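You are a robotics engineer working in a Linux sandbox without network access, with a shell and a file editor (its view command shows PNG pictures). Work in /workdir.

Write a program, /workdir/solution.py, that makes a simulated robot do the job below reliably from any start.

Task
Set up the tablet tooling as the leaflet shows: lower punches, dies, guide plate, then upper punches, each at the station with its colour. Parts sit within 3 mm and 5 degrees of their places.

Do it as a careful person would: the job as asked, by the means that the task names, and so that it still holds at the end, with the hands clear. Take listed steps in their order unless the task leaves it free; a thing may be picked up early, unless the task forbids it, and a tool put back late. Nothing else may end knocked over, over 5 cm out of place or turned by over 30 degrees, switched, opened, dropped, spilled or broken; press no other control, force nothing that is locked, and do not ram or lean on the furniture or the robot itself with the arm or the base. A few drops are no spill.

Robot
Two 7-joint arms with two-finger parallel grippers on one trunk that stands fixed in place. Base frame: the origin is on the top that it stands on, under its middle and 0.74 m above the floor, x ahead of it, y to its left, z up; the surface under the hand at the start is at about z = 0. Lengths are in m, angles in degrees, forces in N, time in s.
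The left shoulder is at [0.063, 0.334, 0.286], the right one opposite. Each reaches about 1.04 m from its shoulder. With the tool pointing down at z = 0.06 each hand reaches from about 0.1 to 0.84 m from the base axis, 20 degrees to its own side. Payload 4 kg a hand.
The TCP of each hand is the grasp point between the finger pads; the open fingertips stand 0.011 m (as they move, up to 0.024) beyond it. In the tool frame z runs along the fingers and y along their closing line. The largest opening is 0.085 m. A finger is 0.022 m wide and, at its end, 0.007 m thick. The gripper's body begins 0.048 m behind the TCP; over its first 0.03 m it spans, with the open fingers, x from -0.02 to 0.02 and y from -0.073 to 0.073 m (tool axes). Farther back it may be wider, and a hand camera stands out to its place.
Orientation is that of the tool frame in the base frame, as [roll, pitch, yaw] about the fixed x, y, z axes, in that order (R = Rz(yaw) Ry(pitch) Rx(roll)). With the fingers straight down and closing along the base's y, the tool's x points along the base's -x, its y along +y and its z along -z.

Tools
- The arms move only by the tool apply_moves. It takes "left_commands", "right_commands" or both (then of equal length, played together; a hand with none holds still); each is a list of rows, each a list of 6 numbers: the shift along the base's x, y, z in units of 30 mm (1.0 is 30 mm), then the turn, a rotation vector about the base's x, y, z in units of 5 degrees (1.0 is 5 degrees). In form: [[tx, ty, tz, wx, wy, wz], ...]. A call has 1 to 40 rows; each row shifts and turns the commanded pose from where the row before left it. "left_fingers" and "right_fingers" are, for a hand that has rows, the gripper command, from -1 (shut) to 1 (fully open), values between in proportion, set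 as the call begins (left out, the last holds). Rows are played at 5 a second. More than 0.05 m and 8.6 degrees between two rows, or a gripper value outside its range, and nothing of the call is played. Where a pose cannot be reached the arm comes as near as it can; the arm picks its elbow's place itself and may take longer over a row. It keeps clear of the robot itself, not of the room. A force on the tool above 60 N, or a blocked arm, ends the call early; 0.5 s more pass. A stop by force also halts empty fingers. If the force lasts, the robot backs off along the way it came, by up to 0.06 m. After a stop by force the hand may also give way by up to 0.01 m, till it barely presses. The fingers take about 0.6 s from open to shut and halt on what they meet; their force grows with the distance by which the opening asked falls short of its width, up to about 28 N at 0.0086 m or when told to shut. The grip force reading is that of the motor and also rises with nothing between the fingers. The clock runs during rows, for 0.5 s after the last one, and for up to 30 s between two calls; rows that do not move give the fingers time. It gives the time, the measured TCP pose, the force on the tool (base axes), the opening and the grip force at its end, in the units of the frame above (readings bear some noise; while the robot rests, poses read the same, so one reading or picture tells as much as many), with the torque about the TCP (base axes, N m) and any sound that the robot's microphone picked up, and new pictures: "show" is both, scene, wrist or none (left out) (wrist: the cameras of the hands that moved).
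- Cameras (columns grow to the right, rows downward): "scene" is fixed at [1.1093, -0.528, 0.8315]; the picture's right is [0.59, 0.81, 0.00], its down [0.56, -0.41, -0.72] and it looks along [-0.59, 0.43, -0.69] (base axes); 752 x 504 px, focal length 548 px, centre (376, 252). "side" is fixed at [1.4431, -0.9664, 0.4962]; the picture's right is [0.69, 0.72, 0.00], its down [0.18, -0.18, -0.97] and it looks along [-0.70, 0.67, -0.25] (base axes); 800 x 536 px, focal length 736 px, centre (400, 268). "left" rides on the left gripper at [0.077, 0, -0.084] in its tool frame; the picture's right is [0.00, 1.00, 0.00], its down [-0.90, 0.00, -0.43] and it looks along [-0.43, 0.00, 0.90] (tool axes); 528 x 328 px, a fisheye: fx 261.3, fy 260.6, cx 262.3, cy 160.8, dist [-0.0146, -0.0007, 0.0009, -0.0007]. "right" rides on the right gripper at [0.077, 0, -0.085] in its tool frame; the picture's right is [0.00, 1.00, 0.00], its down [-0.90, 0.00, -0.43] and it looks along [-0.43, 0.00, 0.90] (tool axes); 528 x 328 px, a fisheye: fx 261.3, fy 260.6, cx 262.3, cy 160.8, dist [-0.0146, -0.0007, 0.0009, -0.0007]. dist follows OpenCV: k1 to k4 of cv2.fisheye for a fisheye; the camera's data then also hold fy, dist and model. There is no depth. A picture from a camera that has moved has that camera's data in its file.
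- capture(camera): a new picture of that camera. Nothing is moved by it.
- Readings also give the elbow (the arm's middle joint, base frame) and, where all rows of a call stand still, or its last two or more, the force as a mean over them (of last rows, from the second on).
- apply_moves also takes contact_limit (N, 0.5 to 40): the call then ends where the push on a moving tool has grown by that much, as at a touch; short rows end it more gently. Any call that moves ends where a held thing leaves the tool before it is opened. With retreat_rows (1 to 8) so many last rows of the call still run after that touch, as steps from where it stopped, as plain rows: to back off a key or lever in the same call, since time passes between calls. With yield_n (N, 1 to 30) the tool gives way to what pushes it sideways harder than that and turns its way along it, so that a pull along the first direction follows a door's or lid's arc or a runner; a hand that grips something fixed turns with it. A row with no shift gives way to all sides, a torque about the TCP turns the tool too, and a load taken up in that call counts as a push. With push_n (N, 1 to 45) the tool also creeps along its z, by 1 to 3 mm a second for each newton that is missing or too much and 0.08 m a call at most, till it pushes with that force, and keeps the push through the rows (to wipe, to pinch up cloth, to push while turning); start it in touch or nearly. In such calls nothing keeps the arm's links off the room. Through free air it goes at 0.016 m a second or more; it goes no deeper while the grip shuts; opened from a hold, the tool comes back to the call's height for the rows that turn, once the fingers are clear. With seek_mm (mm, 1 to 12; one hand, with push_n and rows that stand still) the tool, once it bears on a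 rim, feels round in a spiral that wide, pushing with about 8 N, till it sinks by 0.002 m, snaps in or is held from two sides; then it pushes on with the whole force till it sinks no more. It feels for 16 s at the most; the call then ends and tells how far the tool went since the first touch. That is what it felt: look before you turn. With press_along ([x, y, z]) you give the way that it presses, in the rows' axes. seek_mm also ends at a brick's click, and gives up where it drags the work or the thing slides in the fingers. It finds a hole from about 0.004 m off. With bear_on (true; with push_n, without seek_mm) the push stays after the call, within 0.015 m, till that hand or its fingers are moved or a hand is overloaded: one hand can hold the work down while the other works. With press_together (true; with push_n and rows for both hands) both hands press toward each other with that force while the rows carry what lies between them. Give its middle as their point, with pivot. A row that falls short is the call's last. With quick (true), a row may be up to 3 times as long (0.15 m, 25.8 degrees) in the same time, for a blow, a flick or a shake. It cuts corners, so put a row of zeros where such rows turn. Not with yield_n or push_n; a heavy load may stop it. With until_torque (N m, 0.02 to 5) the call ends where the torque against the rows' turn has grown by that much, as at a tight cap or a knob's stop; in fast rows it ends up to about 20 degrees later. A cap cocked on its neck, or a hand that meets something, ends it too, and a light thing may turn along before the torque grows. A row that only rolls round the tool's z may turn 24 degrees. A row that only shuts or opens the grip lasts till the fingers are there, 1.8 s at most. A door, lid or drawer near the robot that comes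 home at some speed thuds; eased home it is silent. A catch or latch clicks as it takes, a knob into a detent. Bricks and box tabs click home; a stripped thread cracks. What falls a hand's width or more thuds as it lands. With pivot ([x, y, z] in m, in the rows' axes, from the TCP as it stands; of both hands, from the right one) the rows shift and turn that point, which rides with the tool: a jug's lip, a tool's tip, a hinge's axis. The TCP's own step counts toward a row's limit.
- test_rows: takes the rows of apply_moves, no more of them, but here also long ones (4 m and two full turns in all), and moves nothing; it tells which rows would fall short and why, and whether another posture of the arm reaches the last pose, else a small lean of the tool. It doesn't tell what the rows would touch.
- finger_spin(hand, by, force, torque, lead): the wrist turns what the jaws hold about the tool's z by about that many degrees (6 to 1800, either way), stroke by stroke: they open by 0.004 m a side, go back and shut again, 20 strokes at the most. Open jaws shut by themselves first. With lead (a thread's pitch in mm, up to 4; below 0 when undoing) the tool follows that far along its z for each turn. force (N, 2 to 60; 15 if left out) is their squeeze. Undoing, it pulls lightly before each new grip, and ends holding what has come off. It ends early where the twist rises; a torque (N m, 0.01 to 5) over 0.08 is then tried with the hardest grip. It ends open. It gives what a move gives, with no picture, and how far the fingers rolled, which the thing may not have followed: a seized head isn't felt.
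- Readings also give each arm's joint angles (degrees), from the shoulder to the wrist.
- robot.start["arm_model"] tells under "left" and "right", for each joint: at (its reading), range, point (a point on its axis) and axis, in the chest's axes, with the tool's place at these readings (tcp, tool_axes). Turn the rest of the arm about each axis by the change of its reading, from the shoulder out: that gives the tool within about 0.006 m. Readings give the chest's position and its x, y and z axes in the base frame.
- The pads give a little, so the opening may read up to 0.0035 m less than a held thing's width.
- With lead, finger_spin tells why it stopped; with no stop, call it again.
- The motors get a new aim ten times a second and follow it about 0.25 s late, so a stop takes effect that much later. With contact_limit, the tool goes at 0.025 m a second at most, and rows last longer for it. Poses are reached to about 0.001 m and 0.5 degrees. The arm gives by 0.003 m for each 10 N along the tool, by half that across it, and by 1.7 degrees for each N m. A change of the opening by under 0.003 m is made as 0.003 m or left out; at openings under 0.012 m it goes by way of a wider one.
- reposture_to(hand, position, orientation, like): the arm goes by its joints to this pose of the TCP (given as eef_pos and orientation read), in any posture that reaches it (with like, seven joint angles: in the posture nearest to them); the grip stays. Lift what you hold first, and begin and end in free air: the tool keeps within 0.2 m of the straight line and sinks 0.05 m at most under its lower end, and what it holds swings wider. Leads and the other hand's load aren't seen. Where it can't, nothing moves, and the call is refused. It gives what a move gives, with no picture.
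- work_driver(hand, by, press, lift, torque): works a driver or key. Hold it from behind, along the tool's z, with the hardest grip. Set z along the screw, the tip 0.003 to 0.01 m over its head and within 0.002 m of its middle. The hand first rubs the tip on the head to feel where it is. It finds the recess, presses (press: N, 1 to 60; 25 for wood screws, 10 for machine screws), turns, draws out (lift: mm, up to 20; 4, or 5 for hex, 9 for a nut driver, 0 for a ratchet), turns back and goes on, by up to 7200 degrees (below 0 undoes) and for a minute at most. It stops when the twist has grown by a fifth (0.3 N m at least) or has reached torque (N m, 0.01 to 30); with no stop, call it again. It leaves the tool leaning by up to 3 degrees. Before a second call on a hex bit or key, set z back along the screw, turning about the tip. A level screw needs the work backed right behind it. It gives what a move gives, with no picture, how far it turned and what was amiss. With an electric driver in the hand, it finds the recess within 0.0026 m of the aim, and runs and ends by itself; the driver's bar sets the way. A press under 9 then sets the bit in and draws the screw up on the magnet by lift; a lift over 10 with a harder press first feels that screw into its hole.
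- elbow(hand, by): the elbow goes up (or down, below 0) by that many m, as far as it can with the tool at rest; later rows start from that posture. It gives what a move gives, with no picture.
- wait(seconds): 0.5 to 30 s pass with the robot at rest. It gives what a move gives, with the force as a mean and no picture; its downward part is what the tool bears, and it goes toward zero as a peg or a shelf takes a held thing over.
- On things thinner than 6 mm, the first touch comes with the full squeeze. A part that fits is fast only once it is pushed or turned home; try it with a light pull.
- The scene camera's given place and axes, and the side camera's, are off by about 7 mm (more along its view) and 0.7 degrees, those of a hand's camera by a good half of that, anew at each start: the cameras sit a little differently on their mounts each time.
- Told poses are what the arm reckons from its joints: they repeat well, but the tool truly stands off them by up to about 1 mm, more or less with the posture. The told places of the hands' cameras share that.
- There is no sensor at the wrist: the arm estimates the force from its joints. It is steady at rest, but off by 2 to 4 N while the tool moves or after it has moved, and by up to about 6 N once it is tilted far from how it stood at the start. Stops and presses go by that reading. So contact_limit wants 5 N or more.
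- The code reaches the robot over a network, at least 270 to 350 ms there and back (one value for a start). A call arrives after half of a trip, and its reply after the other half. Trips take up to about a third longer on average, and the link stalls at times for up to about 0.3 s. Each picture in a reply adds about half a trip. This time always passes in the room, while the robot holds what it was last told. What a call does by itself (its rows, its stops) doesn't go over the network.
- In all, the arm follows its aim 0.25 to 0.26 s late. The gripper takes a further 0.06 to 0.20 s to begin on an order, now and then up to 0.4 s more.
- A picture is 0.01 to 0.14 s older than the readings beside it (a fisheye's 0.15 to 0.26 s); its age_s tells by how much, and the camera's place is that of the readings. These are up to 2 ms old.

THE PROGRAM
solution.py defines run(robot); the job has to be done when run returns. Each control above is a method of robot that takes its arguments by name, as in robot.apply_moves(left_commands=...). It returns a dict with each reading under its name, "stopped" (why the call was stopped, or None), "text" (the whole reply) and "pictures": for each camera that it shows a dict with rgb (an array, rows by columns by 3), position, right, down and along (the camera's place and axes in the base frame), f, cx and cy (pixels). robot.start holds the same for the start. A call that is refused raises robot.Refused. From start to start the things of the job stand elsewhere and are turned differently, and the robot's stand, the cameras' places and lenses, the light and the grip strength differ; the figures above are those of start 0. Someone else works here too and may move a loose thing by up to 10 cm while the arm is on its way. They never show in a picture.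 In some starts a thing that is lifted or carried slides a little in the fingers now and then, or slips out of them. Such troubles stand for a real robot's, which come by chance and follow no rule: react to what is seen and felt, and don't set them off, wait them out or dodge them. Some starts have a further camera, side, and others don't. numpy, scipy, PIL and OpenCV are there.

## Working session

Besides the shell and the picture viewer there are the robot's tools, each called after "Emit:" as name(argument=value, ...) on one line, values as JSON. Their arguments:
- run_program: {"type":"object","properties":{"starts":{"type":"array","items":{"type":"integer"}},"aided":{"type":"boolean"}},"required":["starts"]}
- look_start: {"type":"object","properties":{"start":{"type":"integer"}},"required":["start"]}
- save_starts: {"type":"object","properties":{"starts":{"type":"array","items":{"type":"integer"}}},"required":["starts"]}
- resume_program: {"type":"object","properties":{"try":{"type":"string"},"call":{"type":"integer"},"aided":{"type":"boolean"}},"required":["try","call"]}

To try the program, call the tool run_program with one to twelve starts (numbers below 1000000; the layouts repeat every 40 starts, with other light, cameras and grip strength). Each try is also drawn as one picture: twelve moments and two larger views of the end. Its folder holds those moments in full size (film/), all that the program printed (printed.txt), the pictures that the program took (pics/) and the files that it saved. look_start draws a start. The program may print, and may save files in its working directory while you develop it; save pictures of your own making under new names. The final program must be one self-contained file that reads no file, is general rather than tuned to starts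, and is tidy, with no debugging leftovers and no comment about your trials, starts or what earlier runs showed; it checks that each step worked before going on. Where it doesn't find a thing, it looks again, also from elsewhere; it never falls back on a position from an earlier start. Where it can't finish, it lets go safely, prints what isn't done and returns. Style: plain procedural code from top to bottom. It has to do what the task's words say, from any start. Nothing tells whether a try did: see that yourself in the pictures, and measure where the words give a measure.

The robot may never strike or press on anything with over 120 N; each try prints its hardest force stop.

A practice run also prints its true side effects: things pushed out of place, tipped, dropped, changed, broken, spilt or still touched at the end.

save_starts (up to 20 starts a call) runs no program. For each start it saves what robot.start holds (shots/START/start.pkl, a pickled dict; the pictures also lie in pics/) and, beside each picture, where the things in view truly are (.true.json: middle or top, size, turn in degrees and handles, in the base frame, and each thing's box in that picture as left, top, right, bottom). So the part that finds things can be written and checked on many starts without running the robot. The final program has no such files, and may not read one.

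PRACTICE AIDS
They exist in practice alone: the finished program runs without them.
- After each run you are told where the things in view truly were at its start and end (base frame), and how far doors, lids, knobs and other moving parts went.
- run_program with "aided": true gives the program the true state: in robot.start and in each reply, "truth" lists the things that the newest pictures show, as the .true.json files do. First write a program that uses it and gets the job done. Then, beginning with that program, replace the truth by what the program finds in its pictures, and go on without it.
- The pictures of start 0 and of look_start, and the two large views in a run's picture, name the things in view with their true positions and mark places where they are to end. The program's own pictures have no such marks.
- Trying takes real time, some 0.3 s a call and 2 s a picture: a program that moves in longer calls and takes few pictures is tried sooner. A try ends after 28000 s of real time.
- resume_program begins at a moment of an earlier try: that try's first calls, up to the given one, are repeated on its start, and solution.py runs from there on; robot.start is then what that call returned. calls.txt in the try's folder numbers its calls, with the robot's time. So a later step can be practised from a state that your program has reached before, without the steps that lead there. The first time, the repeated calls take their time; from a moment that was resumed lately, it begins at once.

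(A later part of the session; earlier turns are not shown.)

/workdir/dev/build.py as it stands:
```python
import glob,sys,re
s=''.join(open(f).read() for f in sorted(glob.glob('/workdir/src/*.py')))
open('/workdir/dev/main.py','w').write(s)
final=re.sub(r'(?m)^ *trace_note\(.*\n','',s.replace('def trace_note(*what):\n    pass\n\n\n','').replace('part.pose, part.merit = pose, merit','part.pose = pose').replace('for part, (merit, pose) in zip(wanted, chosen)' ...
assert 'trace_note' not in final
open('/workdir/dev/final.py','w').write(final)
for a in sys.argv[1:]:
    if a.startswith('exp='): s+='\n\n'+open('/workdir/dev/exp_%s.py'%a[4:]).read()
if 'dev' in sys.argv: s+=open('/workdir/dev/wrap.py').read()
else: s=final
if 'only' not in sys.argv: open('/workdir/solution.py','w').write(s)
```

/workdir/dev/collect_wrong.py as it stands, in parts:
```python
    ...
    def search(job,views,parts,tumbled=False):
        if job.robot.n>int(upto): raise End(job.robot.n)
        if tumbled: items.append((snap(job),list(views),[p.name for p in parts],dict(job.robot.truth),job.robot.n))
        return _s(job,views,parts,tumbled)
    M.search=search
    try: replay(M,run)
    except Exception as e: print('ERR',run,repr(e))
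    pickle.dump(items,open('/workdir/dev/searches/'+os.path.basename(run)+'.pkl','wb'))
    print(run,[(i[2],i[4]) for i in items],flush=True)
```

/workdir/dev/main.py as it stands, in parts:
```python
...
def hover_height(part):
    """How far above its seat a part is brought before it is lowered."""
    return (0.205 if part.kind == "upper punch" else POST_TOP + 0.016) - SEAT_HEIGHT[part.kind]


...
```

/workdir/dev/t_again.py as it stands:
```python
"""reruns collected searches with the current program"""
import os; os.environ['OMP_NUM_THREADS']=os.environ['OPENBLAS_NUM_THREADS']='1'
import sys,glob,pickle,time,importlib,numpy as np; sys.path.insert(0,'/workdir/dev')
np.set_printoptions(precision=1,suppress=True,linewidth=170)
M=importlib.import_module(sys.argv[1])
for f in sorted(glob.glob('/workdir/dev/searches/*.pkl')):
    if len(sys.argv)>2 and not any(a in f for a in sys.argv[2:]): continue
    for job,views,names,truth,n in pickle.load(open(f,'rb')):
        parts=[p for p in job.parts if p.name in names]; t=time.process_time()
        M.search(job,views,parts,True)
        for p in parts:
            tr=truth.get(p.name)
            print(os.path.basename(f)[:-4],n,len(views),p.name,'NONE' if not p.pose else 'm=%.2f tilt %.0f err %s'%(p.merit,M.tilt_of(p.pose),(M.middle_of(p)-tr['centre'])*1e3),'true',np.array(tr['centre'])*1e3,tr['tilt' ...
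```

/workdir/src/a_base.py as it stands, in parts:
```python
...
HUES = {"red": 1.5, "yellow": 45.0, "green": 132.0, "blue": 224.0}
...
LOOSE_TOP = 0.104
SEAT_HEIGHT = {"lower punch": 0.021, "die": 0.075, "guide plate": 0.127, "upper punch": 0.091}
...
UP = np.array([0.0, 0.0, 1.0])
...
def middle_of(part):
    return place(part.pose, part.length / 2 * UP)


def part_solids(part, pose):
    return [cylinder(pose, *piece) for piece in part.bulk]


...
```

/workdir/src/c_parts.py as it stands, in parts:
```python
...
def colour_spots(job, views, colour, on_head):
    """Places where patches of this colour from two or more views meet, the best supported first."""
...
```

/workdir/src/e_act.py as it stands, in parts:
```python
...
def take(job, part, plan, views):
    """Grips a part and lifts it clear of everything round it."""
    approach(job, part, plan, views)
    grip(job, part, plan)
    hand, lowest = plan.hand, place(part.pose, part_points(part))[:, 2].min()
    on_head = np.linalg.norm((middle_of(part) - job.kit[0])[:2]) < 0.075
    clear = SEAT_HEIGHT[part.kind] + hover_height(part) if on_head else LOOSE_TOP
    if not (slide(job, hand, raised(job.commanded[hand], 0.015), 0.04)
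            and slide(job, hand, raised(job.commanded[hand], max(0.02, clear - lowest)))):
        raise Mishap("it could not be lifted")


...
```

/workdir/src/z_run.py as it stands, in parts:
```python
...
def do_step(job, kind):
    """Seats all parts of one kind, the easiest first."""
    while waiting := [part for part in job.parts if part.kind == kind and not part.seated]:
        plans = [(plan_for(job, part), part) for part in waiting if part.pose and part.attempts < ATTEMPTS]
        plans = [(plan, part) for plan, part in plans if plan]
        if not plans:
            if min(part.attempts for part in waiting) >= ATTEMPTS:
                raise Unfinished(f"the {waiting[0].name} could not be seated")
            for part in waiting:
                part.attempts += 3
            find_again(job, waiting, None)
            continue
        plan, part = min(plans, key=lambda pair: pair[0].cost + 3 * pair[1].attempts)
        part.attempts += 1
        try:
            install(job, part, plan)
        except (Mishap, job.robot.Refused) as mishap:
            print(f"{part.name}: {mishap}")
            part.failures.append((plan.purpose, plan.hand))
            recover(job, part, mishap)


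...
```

```bash
cd /workdir && f(){ awk -F'[][ ]' -v a=$2 -v b=$3 '$2>=a && $2<=b' runs/017_start$1/log.txt | grep -v "REFUSED\| grip [0-9]\|in hand kept\|set down" | sed 's/moved \[[^]]*\]//; s/  */ /g' | cut -c1-150; }; f 247 150 245; echo ...;  f 247 357 450 | awk 'NR<24'; echo ...; f 247 499 670
```

```text
[150 t=386] TESTDROP green die into red
[150 t=386] green die: it slipped out of the fingers
[160 t=412] green die search for ['green die'] at [488.3 28.6 11. ] tilt 0.0 ERR [-37.7 1.6 -83. ] tilt 17 (160)
[169 t=435] green die search for ['green die'] at [488.3 28.6 11. ] tilt 0.0 ERR [-37.7 1.6 -83. ] tilt 17 (169)
[172 t=455] blue die locate 1 m=0.77 at [ 662.4 -202. 20. ] tilt 0.0 ERR [ 0.4 -0. 0. ] tilt 0 (172)
[172 t=455] blue die plan seat right 0.7 at [ 662.4 -202. 20. ] tilt 0.0 ERR [ 0.4 -0. 0. ] tilt 0 (172)
[176 t=463] blue die last look 0.82/0.96 m=0.82 at [ 662.3 -202.2 19.9] tilt 0.0 ERR [ 0.3 -0.2 -0.1] tilt 0 (176)
[186 t=484] TESTDROP blue die into yellow
[186 t=484] blue die: it slipped out of the fingers
[196 t=506] blue die search for ['blue die'] at [488.3 28.6 11. ] tilt 0.0 ERR [ 1.3 -39.4 -83. ] tilt 27 (196)
[200 t=543] green die locate 2 m=0.76 at [526.7 27.7 95.7] tilt 19.1 ERR [0.7 0.7 1.7] tilt 17 (200)
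[200 t=543] green die plan seat left 5.8 at [526.7 27.7 95.7] tilt 19.1 ERR [0.7 0.7 1.7] tilt 17 (200)
[204 t=555] green die last look 0.75/0.94 m=0.77 at [526.5 27.2 95.5] tilt 15.9 ERR [0.5 0.2 1.5] tilt 17 (204)
[206 t=559] green die: the fingers met something on the way down
[215 t=578] green die search for ['green die'] at [488.3 28.6 11. ] tilt 0.0 ERR [-37.7 1.6 -83. ] tilt 17 (215)
[217 t=611] red die locate 1 m=0.75 at [ 621.1 -161.2 20. ] tilt 0.0 ERR [ 0.1 -0.2 0. ] tilt 0 (217)
[217 t=611] red die plan seat right 0.6 at [ 621.1 -161.2 20. ] tilt 0.0 ERR [ 0.1 -0.2 0. ] tilt 0 (217)
[221 t=617] red die last look 0.84/0.96 m=0.82 at [ 621.2 -161.4 20.1] tilt 0.0 ERR [ 0.2 -0.4 0.1] tilt 0 (221)
[231 t=636] red die: the way down to its place was blocked
[243 t=665] red die search for ['red die'] at [488.3 28.6 11. ] tilt 0.0 ERR [-84.7 112.6 -9. ] tilt 0 (243)
...
[368 t=1098] red die search for ['red die'] at [488.3 28.6 11. ] tilt 0.0 ERR [-155.7 183.6 -9. ] tilt 0 (368)
[370 t=1130] yellow die locate 1 m=0.81 at [559.8 -98.4 20. ] tilt 0.0 ERR [0.8 0.6 0. ] tilt 0 (370)
[370 t=1130] yellow die plan shift right 15.2 at [559.8 -98.4 20. ] tilt 0.0 ERR [0.8 0.6 0. ] tilt 0 (370)
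[374 t=1144] yellow die last look 0.75/0.96 m=0.79 at [559.7 -98.6 20.1] tilt 0.0 ERR [0.7 0.4 0.1] tilt 0 (374)
[389 t=1179] yellow die search for ['yellow die'] at [488.3 28.6 11. ] tilt 0.0 ERR [-83.7 113.6 -9. ] tilt 0 (389)
[391 t=1212] yellow die locate 1 m=0.77 at [572.1 -84.3 20. ] tilt 0.0 ERR [0.1 0.7 0. ] tilt 0 (391)
[391 t=1212] yellow die plan shift right 15.3 at [572.1 -84.3 20. ] tilt 0.0 ERR [0.1 0.7 0. ] tilt 0 (391)
[395 t=1225] yellow die last look 0.79/0.96 m=0.78 at [572.5 -84.3 20.1] tilt 0.0 ERR [0.5 0.7 0.1] tilt 0 (395)
[410 t=1262] yellow die search for ['yellow die'] at [488.3 28.6 11. ] tilt 0.0 ERR [-83.7 113.6 -9. ] tilt 0 (410)
[412 t=1295] red die locate 1 m=0.76 at [ 644.3 -154.8 20. ] tilt 0.0 ERR [0.3 0.2 0. ] tilt 0 (412)
[412 t=1295] red die plan seat right 6.6 at [ 644.3 -154.8 20. ] tilt 0.0 ERR [0.3 0.2 0. ] tilt 0 (412)
[416 t=1308] red die last look 0.76/0.96 m=0.77 at [ 644. -155.1 20. ] tilt 0.0 ERR [-0. -0.1 0. ] tilt 0 (416)
[426 t=1326] red die lowered, short 18.8 drop 2.8 F [-2.9, -0.4, 0.3] at [526.7 29. 107.6] tilt 0.1 ERR [ 0.7 -0. -58.4] tilt 0 (423)
[428 t=1328] red die lowered, short 18.6 drop 2.8 F [-1.4, 1.2, 0.7] at [527.8 28.8 107.4] tilt 0.1 ERR [ 1.8 -0.2 -58.6] tilt 0 (423)
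[430 t=1331] red die lowered, short 18.4 drop 2.8 F [-1.2, -0.1, -0.4] at [525. 28.8 107.2] tilt 0.1 ERR [ -1. -0.2 -58.8] tilt 0 (423)
[432 t=1334] red die lowered, short 18.2 drop 2.8 F [-1.1, -0.7, 0.5] at [526.6 29.9 107. ] tilt 0.1 ERR [ 0.6 0.9 -59. ] tilt 0 (423)
[434 t=1337] red die lowered, short 18.0 drop 2.8 F [-0.8, 0.1, 1.9] at [526.9 27.4 106.8] tilt 0.1 ERR [ 0.9 -1.6 -59.2] tilt 0 (423)
[436 t=1340] red die lowered, short 18.1 drop 2.8 F [-2.1, 0.4, 1.5] at [528.5 30.3 106.9] tilt 0.1 ERR [ 2.5 1.3 -59.1] tilt 0 (423)
[438 t=1342] red die lowered, short 17.8 drop 2.8 F [-1.1, -1.9, 2.0] at [526.6 31.9 106.6] tilt 0.1 ERR [ 0.6 2.9 -59.4] tilt 0 (423)
[440 t=1345] red die lowered, short 17.7 drop 2.8 F [-2.8, 0.1, 2.7] at [524.6 29.9 106.5] tilt 0.1 ERR [ -1.4 0.9 -59.5] tilt 0 (423)
[442 t=1348] red die lowered, short 17.5 drop 2.8 F [-3.0, -0.2, 2.4] at [523.8 27.6 106.3] tilt 0.1 ERR [ -2.2 -1.4 -59.7] tilt 0 (423)
[444 t=1351] red die lowered, short 17.4 drop 2.8 F [-0.5, -0.1, 0.5] at [526.8 26.2 106.2] tilt 0.1 ERR [ 0.8 -2.8 -59.8] tilt 0 (423)
[446 t=1353] red die lowered, short 17.2 drop 2.8 F [0.0, -1.8, 1.5] at [528.8 27.5 106. ] tilt 0.1 ERR [ 2.8 -1.5 -60. ] tilt 0 (423)
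...
[511 t=1531] red die search for ['red die'] at [488.3 28.6 11. ] tilt 0.0 ERR [-140.7 0.6 -9. ] tilt 0 (511)
[513 t=1563] yellow die locate 1 m=0.79 at [572.4 -84.4 20. ] tilt 0.0 ERR [0.4 0.6 0. ] tilt 0 (513)
[513 t=1563] yellow die plan shift right 15.3 at [572.4 -84.4 20. ] tilt 0.0 ERR [0.4 0.6 0. ] tilt 0 (513)
[517 t=1572] yellow die last look 0.80/0.96 m=0.80 at [572.6 -84.4 19.9] tilt 0.0 ERR [ 0.6 0.6 -0.1] tilt 0 (517)
[532 t=1609] yellow die search for ['yellow die'] at [488.3 28.6 11. ] tilt 0.0 ERR [-83.7 113.6 -9. ] tilt 0 (532)
[534 t=1642] yellow die locate 1 m=0.73 at [572.1 -84.6 20. ] tilt 0.0 ERR [0.1 0.4 0. ] tilt 0 (534)
[534 t=1642] yellow die plan shift right 15.3 at [572.1 -84.6 20. ] tilt 0.0 ERR [0.1 0.4 0. ] tilt 0 (534)
[538 t=1650] yellow die last look 0.72/0.96 m=0.74 at [572.3 -84.7 20. ] tilt 0.0 ERR [0.3 0.3 0. ] tilt 0 (538)
[553 t=1685] yellow die search for ['yellow die'] at [488.3 28.6 11. ] tilt 0.0 ERR [-84.7 112.6 -9. ] tilt 0 (553)
[555 t=1717] yellow die locate 1 m=0.74 at [573.2 -84.4 20. ] tilt 0.0 ERR [ 0.2 -0.4 0. ] tilt 0 (555)
[555 t=1717] yellow die plan shift right 15.3 at [573.2 -84.4 20. ] tilt 0.0 ERR [ 0.2 -0.4 0. ] tilt 0 (555)
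[559 t=1726] yellow die last look 0.74/0.96 m=0.76 at [573.3 -84.4 20.1] tilt 0.0 ERR [ 0.3 -0.4 0.1] tilt 0 (559)
[566 t=1742] apply_moves ['stopped in row 6 (right hand): the held thing left the tool; the commanded pose is now the measured one']
[566 t=1742] yellow die: it slipped out of the fingers
[574 t=1759] yellow die search for ['yellow die'] at [488.3 28.6 11. ] tilt 0.0 ERR [-84.7 112.6 -9. ] tilt 0 (574)
[584 t=1785] yellow die search for ['yellow die'] at [488.3 28.6 11. ] tilt 0.0 ERR [-84.7 112.6 -9. ] tilt 0 (584)
[586 t=1818] yellow die locate 1 m=0.77 at [574.8 -83.1 20. ] tilt 0.0 ERR [1.8 0.9 0. ] tilt 0 (586)
[586 t=1818] yellow die plan shift left 15.3 at [574.8 -83.1 20. ] tilt 0.0 ERR [1.8 0.9 0. ] tilt 0 (586)
[590 t=1834] yellow die last look 0.74/0.96 m=0.75 at [574.1 -83.5 20.7] tilt 0.0 ERR [1.1 0.5 0.7] tilt 0 (590)
[606 t=1876] yellow die search for ['yellow die'] at [488.3 28.6 11. ] tilt 0.0 ERR [-84.7 113.6 -9. ] tilt 0 (606)
[616 t=1931] red die search for ['red die', 'yellow die', 'green die', 'blue die'] at [488.3 28.6 11. ] tilt 0.0 ERR [-140.7 0.6 -9. ] tilt 0 (616)
[620 t=1954] blue die locate 2 m=0.74 at [487.1 69. 93.6] tilt 26.6 ERR [ 0.1 1. -0.4] tilt 27 (620)
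[620 t=1954] blue die plan seat left 3.5 at [487.1 69. 93.6] tilt 26.6 ERR [ 0.1 1. -0.4] tilt 27 (620)
[624 t=1961] blue die last look 0.75/0.95 m=0.75 at [486.9 68.7 93.8] tilt 26.9 ERR [-0.1 0.7 -0.2] tilt 27 (624)
[634 t=1981] blue die lowered, short -0.5 drop 5.3 F [-2.6, -0.3, 1.5] at [488.4 -8.6 90.7] tilt 0.2 ERR [ 1.4 0.4 -74.3] tilt 1 (631)
[639 t=1989] blue die felt True 0.4 at [488.3 -8.7 86.4] tilt 0.0 ERR [ 1.3 0.3 -78.6] tilt 1 (631)
[644 t=2006] green die locate 2 m=0.71 at [526.5 28.5 87.6] tilt 1.6 ERR [0.5 0.5 1.6] tilt 0 (644)
[644 t=2006] green die plan seat left 11.6 at [526.5 28.5 87.6] tilt 1.6 ERR [0.5 0.5 1.6] tilt 0 (644)
[649 t=2029] green die last look 0.81/0.94 m=0.77 at [526.8 28.7 87.2] tilt 1.6 ERR [0.8 0.7 1.2] tilt 0 (649)
[659 t=2048] green die lowered, short 0.1 drop 0.0 F [-2.7, 0.6, 5.9] at [450.8 28.9 86.1] tilt 0.2 ERR [ 0.8 -0.1 -78.9] tilt 2 (656)
[664 t=2056] green die felt True 0.2 at [450.4 29.3 86.2] tilt 0.0 ERR [ 0.4 0.3 -78.8] tilt 2 (656)
[665 t=2058] Stopped: the red die could not be seated.
[669 t=2067] Not done: red die, yellow die, guide plate, red upper punch, yellow upper punch, green upper punch, blue upper punch
[669 t=2067] real 3058 cpu 989
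```

```bash
cd /workdir && python3 - <<'EOF'
def edit(p,pairs):
    s=open(p).read()
    for a,b in pairs:
        assert s.count(a)==1,(p,s.count(a),a)
        s=s.replace(a,b)
    open(p,'w').write(s)
edit('src/a_base.py',[
('''def part_solids(part, pose):
''','''def is_on_head(job, part):
    return np.linalg.norm((middle_of(part) - job.kit[0])[:2]) < 0.075


def part_solids(part, pose):
''')])
edit('src/e_act.py',[
('''    on_head = np.linalg.norm((middle_of(part) - job.kit[0])[:2]) < 0.075
    clear = SEAT_HEIGHT[part.kind] + hover_height(part) if on_head else LOOSE_TOP
''','''    clear = SEAT_HEIGHT[part.kind] + hover_height(part) if is_on_head(job, part) else LOOSE_TOP
''')])
edit('src/z_run.py',[
('''    """Seats all parts of one kind, the easiest first."""
    while waiting := [part for part in job.parts if part.kind == kind and not part.seated]:
''','''    """Seats all parts of one kind: any that has fallen on the head first, otherwise the easiest."""
    while waiting := [part for part in job.parts if part.kind == kind and not part.seated]:
        waiting = [part for part in waiting if part.pose and is_on_head(job, part)] or waiting
''')])
edit('src/c_parts.py',[
('''    if tumbled:
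        for spot, (number, part) in itertools.product(colour_spots(job, views, colour, True)[:5], enumerate(parts)):
''','''    if tumbled:
        for station, (number, part) in itertools.product(HUES, enumerate(parts)):
            foot = job.stations[views[-1].hand][station] * [1, 1, 0] + (SEAT_HEIGHT[part.kind] + 0.003) * UP
            yield number, foot + part.band, [(foot, np.eye(3))]
        for spot, (number, part) in itertools.product(colour_spots(job, views, colour, True)[:5], enumerate(parts)):
''')])
EOF
sed -i 's/job.stations\[views\[-1\].hand\]\[station\]/job.stations["left"][station]/' src/c_parts.py
python3 dev/build.py only
(timeout 570 python3 dev/collect_wrong.py /workdir/runs/017_start240:415 > /tmp/cs1.txt 2>&1 & timeout 570 python3 dev/collect_wrong.py /workdir/runs/017_start244:425 > /tmp/cs2.txt 2>&1; wait); cat /tmp/cs1.txt /tmp/cs2.txt
```

```text
replay ends at 460
/workdir/runs/017_start240 [(['green die'], 181), (['green die'], 189), (['yellow die'], 216), (['yellow die'], 224), (['yellow upper punch'], 369), (['yellow upper punch'], 377), (['blue upper punch'], 403), (['blue upper punch'], 411)]
replay ends at 474
/workdir/runs/017_start244 [(['red die'], 164), (['blue die'], 193), (['blue upper punch'], 344), (['blue upper punch'], 353), (['blue upper punch', 'red upper punch'], 385), (['yellow upper punch'], 412), (['yellow upper punch'], 421)]
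```

```bash
cd /workdir && (python3 dev/t_again.py main 016_ 017_ > /tmp/a1.txt & python3 dev/t_again.py main 014_ 012_ > /tmp/a2.txt; wait); cat /tmp/a1.txt; echo; cat /tmp/a2.txt | cut -c1-110
```

```text
016_start200 181 3 green die m=0.69 tilt 18 err [ 0.2 -1.  -0.6] true [541.   4.  94.] 18 cpu 1.7
016_start200 208 3 red die m=0.77 tilt 6 err [-0.3 -1.  -0.1] true [484. -56. 102.] 9 cpu 1.4
016_start200 356 3 yellow upper punch NONE true [488.   2. 139.] 1 cpu 3.2
016_start200 391 17 yellow upper punch m=0.77 tilt 1 err [ 0.2 -0.4 -0.9] true [488.   2. 139.] 1 cpu 10.8
016_start207 163 3 green die m=0.46 tilt 11 err [-39.8 -36.4  -1.4] true [488.  67.  86.] 0 cpu 0.1
016_start207 194 17 green die m=0.79 tilt 2 err [-1.   0.1  0.2] true [488.  67.  86.] 0 cpu 0.2
016_start207 209 3 red die m=0.85 tilt 0 err [-0.1  0.8 -0. ] true [ 662. -123.   20.] 0 cpu 0.9
016_start207 229 3 blue die m=0.81 tilt 0 err [ 0.   1.1 -0. ] true [ 660. -207.   20.] 0 cpu 1.0
016_start207 265 3 blue die m=0.83 tilt 0 err [ 0.   0.8 -0.1] true [ 660. -207.   20.] 0 cpu 1.0
016_start207 318 3 yellow die m=0.78 tilt 9 err [-0.6  0.3 -0. ] true [488.  -5. 102.] 8 cpu 2.5
016_start207 418 3 green upper punch NONE true [488.  67. 143.] 1 cpu 0.0
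016_start207 453 17 green upper punch m=0.68 tilt 1 err [-0.5 -0.4 -0. ] true [488.  67. 143.] 1 cpu 0.1
016_start207 479 3 blue upper punch NONE true [525.  29. 145.] 0 cpu 0.0
016_start207 513 17 blue upper punch NONE true [525.  29. 145.] 0 cpu 9.4
017_start240 181 3 green die NONE true [489. -53. 102.] 4 cpu 3.3
017_start240 189 7 green die m=0.74 tilt 4 err [ 0.7  0.1 -0.5] true [489. -53. 102.] 4 cpu 4.3
017_start240 216 3 yellow die NONE true [542. -53.  94.] 15 cpu 2.7
017_start240 224 7 yellow die m=0.77 tilt 14 err [ 0.4  0.  -1. ] true [542. -53.  94.] 15 cpu 2.5
017_start240 369 3 yellow upper punch NONE true [488.   1. 138.] 0 cpu 5.6
017_start240 377 7 yellow upper punch m=0.74 tilt 0 err [-0.3  0.6  0.1] true [488.   1. 138.] 0 cpu 1.9
017_start240 403 3 blue upper punch NONE true [542. -52. 145.] 3 cpu 0.0
017_start240 411 7 blue upper punch m=0.75 tilt 3 err [ 1.   0.4 -0.6] true [542. -52. 145.] 3 cpu 0.4
017_start244 164 3 red die m=0.78 tilt 30 err [0.7 0.5 0.2] true [597.  53. 100.] 30 cpu 1.8
017_start244 193 3 blue die m=0.81 tilt 19 err [ 0.6 -0.   0.1] true [539.  51.  94.] 19 cpu 0.2
017_start244 344 3 blue upper punch NONE true [591.  -2. 145.] 0 cpu 2.1
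017_start244 353 7 blue upper punch m=0.75 tilt 0 err [ 0.7 -0.3 -0. ] true [591.  -2. 145.] 0 cpu 0.7
017_start244 385 21 red upper punch m=0.69 tilt 93 err [2.1 0.1 0. ] true [592. 439.  13.] 90 cpu 4.8
017_start244 385 21 blue upper punch m=0.71 tilt 1 err [ 0.2 -0.6 -0. ] true [591.  -2. 145.] 0 cpu 4.8
017_start244 412 3 yellow upper punch NONE true [537.  -1. 138.] 0 cpu 0.1
017_start244 421 7 yellow upper punch m=0.70 tilt 0 err [ 1.1 -0.2  0.4] true [537.  -1. 138.] 0 cpu 2.0

012_start23 360 3 guide plate NONE true [614. 117.  65.] 54 cpu 0.5
012_start23 392 17 guide plate m=0.44 tilt 53 err [-1.3 -0.3  0.3] true [614. 117.  65.] 54 cpu 16.2
012_start23 428 34 guide plate m=0.67 tilt 53 err [-0.6 -0.4 -0.1] true [614. 117.  65.] 54 cpu 6.7
012_start34 412 3 guide plate NONE true [609.  67.  66.] 56 cpu 2.6
012_start34 442 17 guide plate m=0.74 tilt 57 err [ 0.2 -0.9 -0.2] true [609.  67.  66.] 56 cpu 5.0
012_start34 478 34 guide plate m=0.65 tilt 56 err [ 0.  -1.4 -1. ] true [609.  67.  66.] 56 cpu 8.5
012_start9 406 3 guide plate NONE true [571. 260.  36.] 148 cpu 0.6
012_start9 438 17 guide plate m=0.61 tilt 32 err [11.5 -1.7 19.6] true [571. 260.  36.] 148 cpu 13.5
012_start9 459 3 guide plate NONE true [571. 260.  36.] 148 cpu 0.4
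014_start121 150 3 red die m=0.78 tilt 0 err [ 0.3  0.3 -0.3] true [521. -61.  20.] 0 cpu 0.8
014_start121 194 3 green die m=0.77 tilt 0 err [ 1.3  0.3 -0.2] true [457. -33.  20.] 0 cpu 0.5
014_start121 290 3 guide plate m=0.76 tilt 0 err [ 0.3  0.9 -0.2] true [652. 343.  28.] 0 cpu 0.4
014_start121 402 3 red upper punch m=0.67 tilt 88 err [ 1.   0.7 -0.8] true [452. 558.  11.] 87 cpu 0.5
014_start121 424 3 red upper punch m=0.74 tilt 87 err [ 0.9  1.2 -0.9] true [500. 595.  11.] 87 cpu 0.8
014_start124 305 3 red upper punch m=0.64 tilt 93 err [-0.6 -3.2  2.1] true [591. 439.  13.] 90 cpu 0.7
014_start135 63 3 blue lower punch NONE true [ 634. -236.   60.] 0 cpu 2.4
014_start135 150 3 blue lower punch m=0.72 tilt 0 err [-0.5  0.1 -1.9] true [ 634. -236.   60.] 0 cpu 1.9
014_start135 191 3 yellow die m=0.71 tilt 0 err [ 0.3  1.7 -0.3] true [ 575. -403.   20.] 0 cpu 1.0
014_start137 87 3 blue lower punch m=0.71 tilt 13 err [-0.4 -0.6  0.3] true [ 639. -123.   49.] 13 cpu 0.5
014_start137 155 3 blue lower punch m=0.69 tilt 0 err [ 0.1 -0.5  0.1] true [ 645. -125.   44.] 0 cpu 0.4
014_start137 267 3 yellow die m=0.72 tilt 0 err [ 0.4 -0.2 -0. ] true [589. -35.  20.] 0 cpu 0.7
014_start137 289 3 yellow die m=0.71 tilt 0 err [ 0.8 -0.3  0. ] true [589. -35.  20.] 0 cpu 0.7
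014_start139 192 3 green die m=0.85 tilt 0 err [0.1 1.  0.1] true [477. -99.  20.] 0 cpu 0.5
014_start150 153 3 yellow die m=0.73 tilt 0 err [67.  -0.5 -0.1] true [ 520. -363.   11.] 0 cpu 0.9
014_start150 239 3 yellow die m=0.73 tilt 0 err [63.5 -2.2 -0.3] true [ 520. -363.   11.] 0 cpu 0.9
014_start150 373 3 red upper punch NONE true [426. 452.  20.] 87 cpu 0.0
014_start150 410 17 red upper punch m=0.72 tilt 86 err [ 0.7 -0.1 -0.7] true [426. 452.  20.] 87 cpu 2.3
014_start150 428 3 red upper punch m=0.72 tilt 87 err [ 0.8 -0.1 -0.2] true [507. 454.  19.] 87 cpu 0.6
014_start153 353 3 red upper punch m=0.65 tilt 89 err [1.5 1.4 0.4] true [452. 506.  10.] 87 cpu 0.6
014_start156 362 3 red upper punch m=0.78 tilt 80 err [-0.2  0.1 -0.6] true [488. 499.  13.] 79 cpu 0.8
014_start157 335 3 red upper punch m=0.79 tilt 86 err [ 0.3 -0.2 -1.6] true [477. 505.  11.] 87 cpu 0.6
```

```bash
cd /workdir && wc -l src/*.py && ls dev | head -80
```

```text
  446 src/a_base.py
  284 src/b_see.py
  298 src/c_parts.py
  223 src/d_plan.py
  335 src/e_act.py
   56 src/z_run.py
 1642 total
__pycache__
ba0.py
bias.py
build.py
cal0.pkl
collect_inhand.py
collect_plate.py
collect_search.py
collect_wrong.py
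crop.py
d27.py
d27b.py
d41.py
d41b.py
d41c.py
d41d.py
data.py
ex.py
exp_collect.py
exp_drop.py
exp_under.py
exp_wrong.py
final.py
lay.py
lib.py
main.py
main_009.py
main_010.py
main_012.py
main_013.py
main_014.py
main_015.py
main_016.py
main_017.py
mont.py
rec.py
replay.py
score.py
searches
showrec.py
slips.py
summ.py
t_again.py
t_cal.py
t_col.py
t_dbg.py
t_dims.py
t_draw.py
t_head.py
t_ho.py
t_inhand.py
t_mc.py
t_one.py
t_plan.py
t_plate.py
t_rack.py
t_search.py
t_sg.py
t_spots.py
t_top.py
t_zoom.py
wrap.py
```

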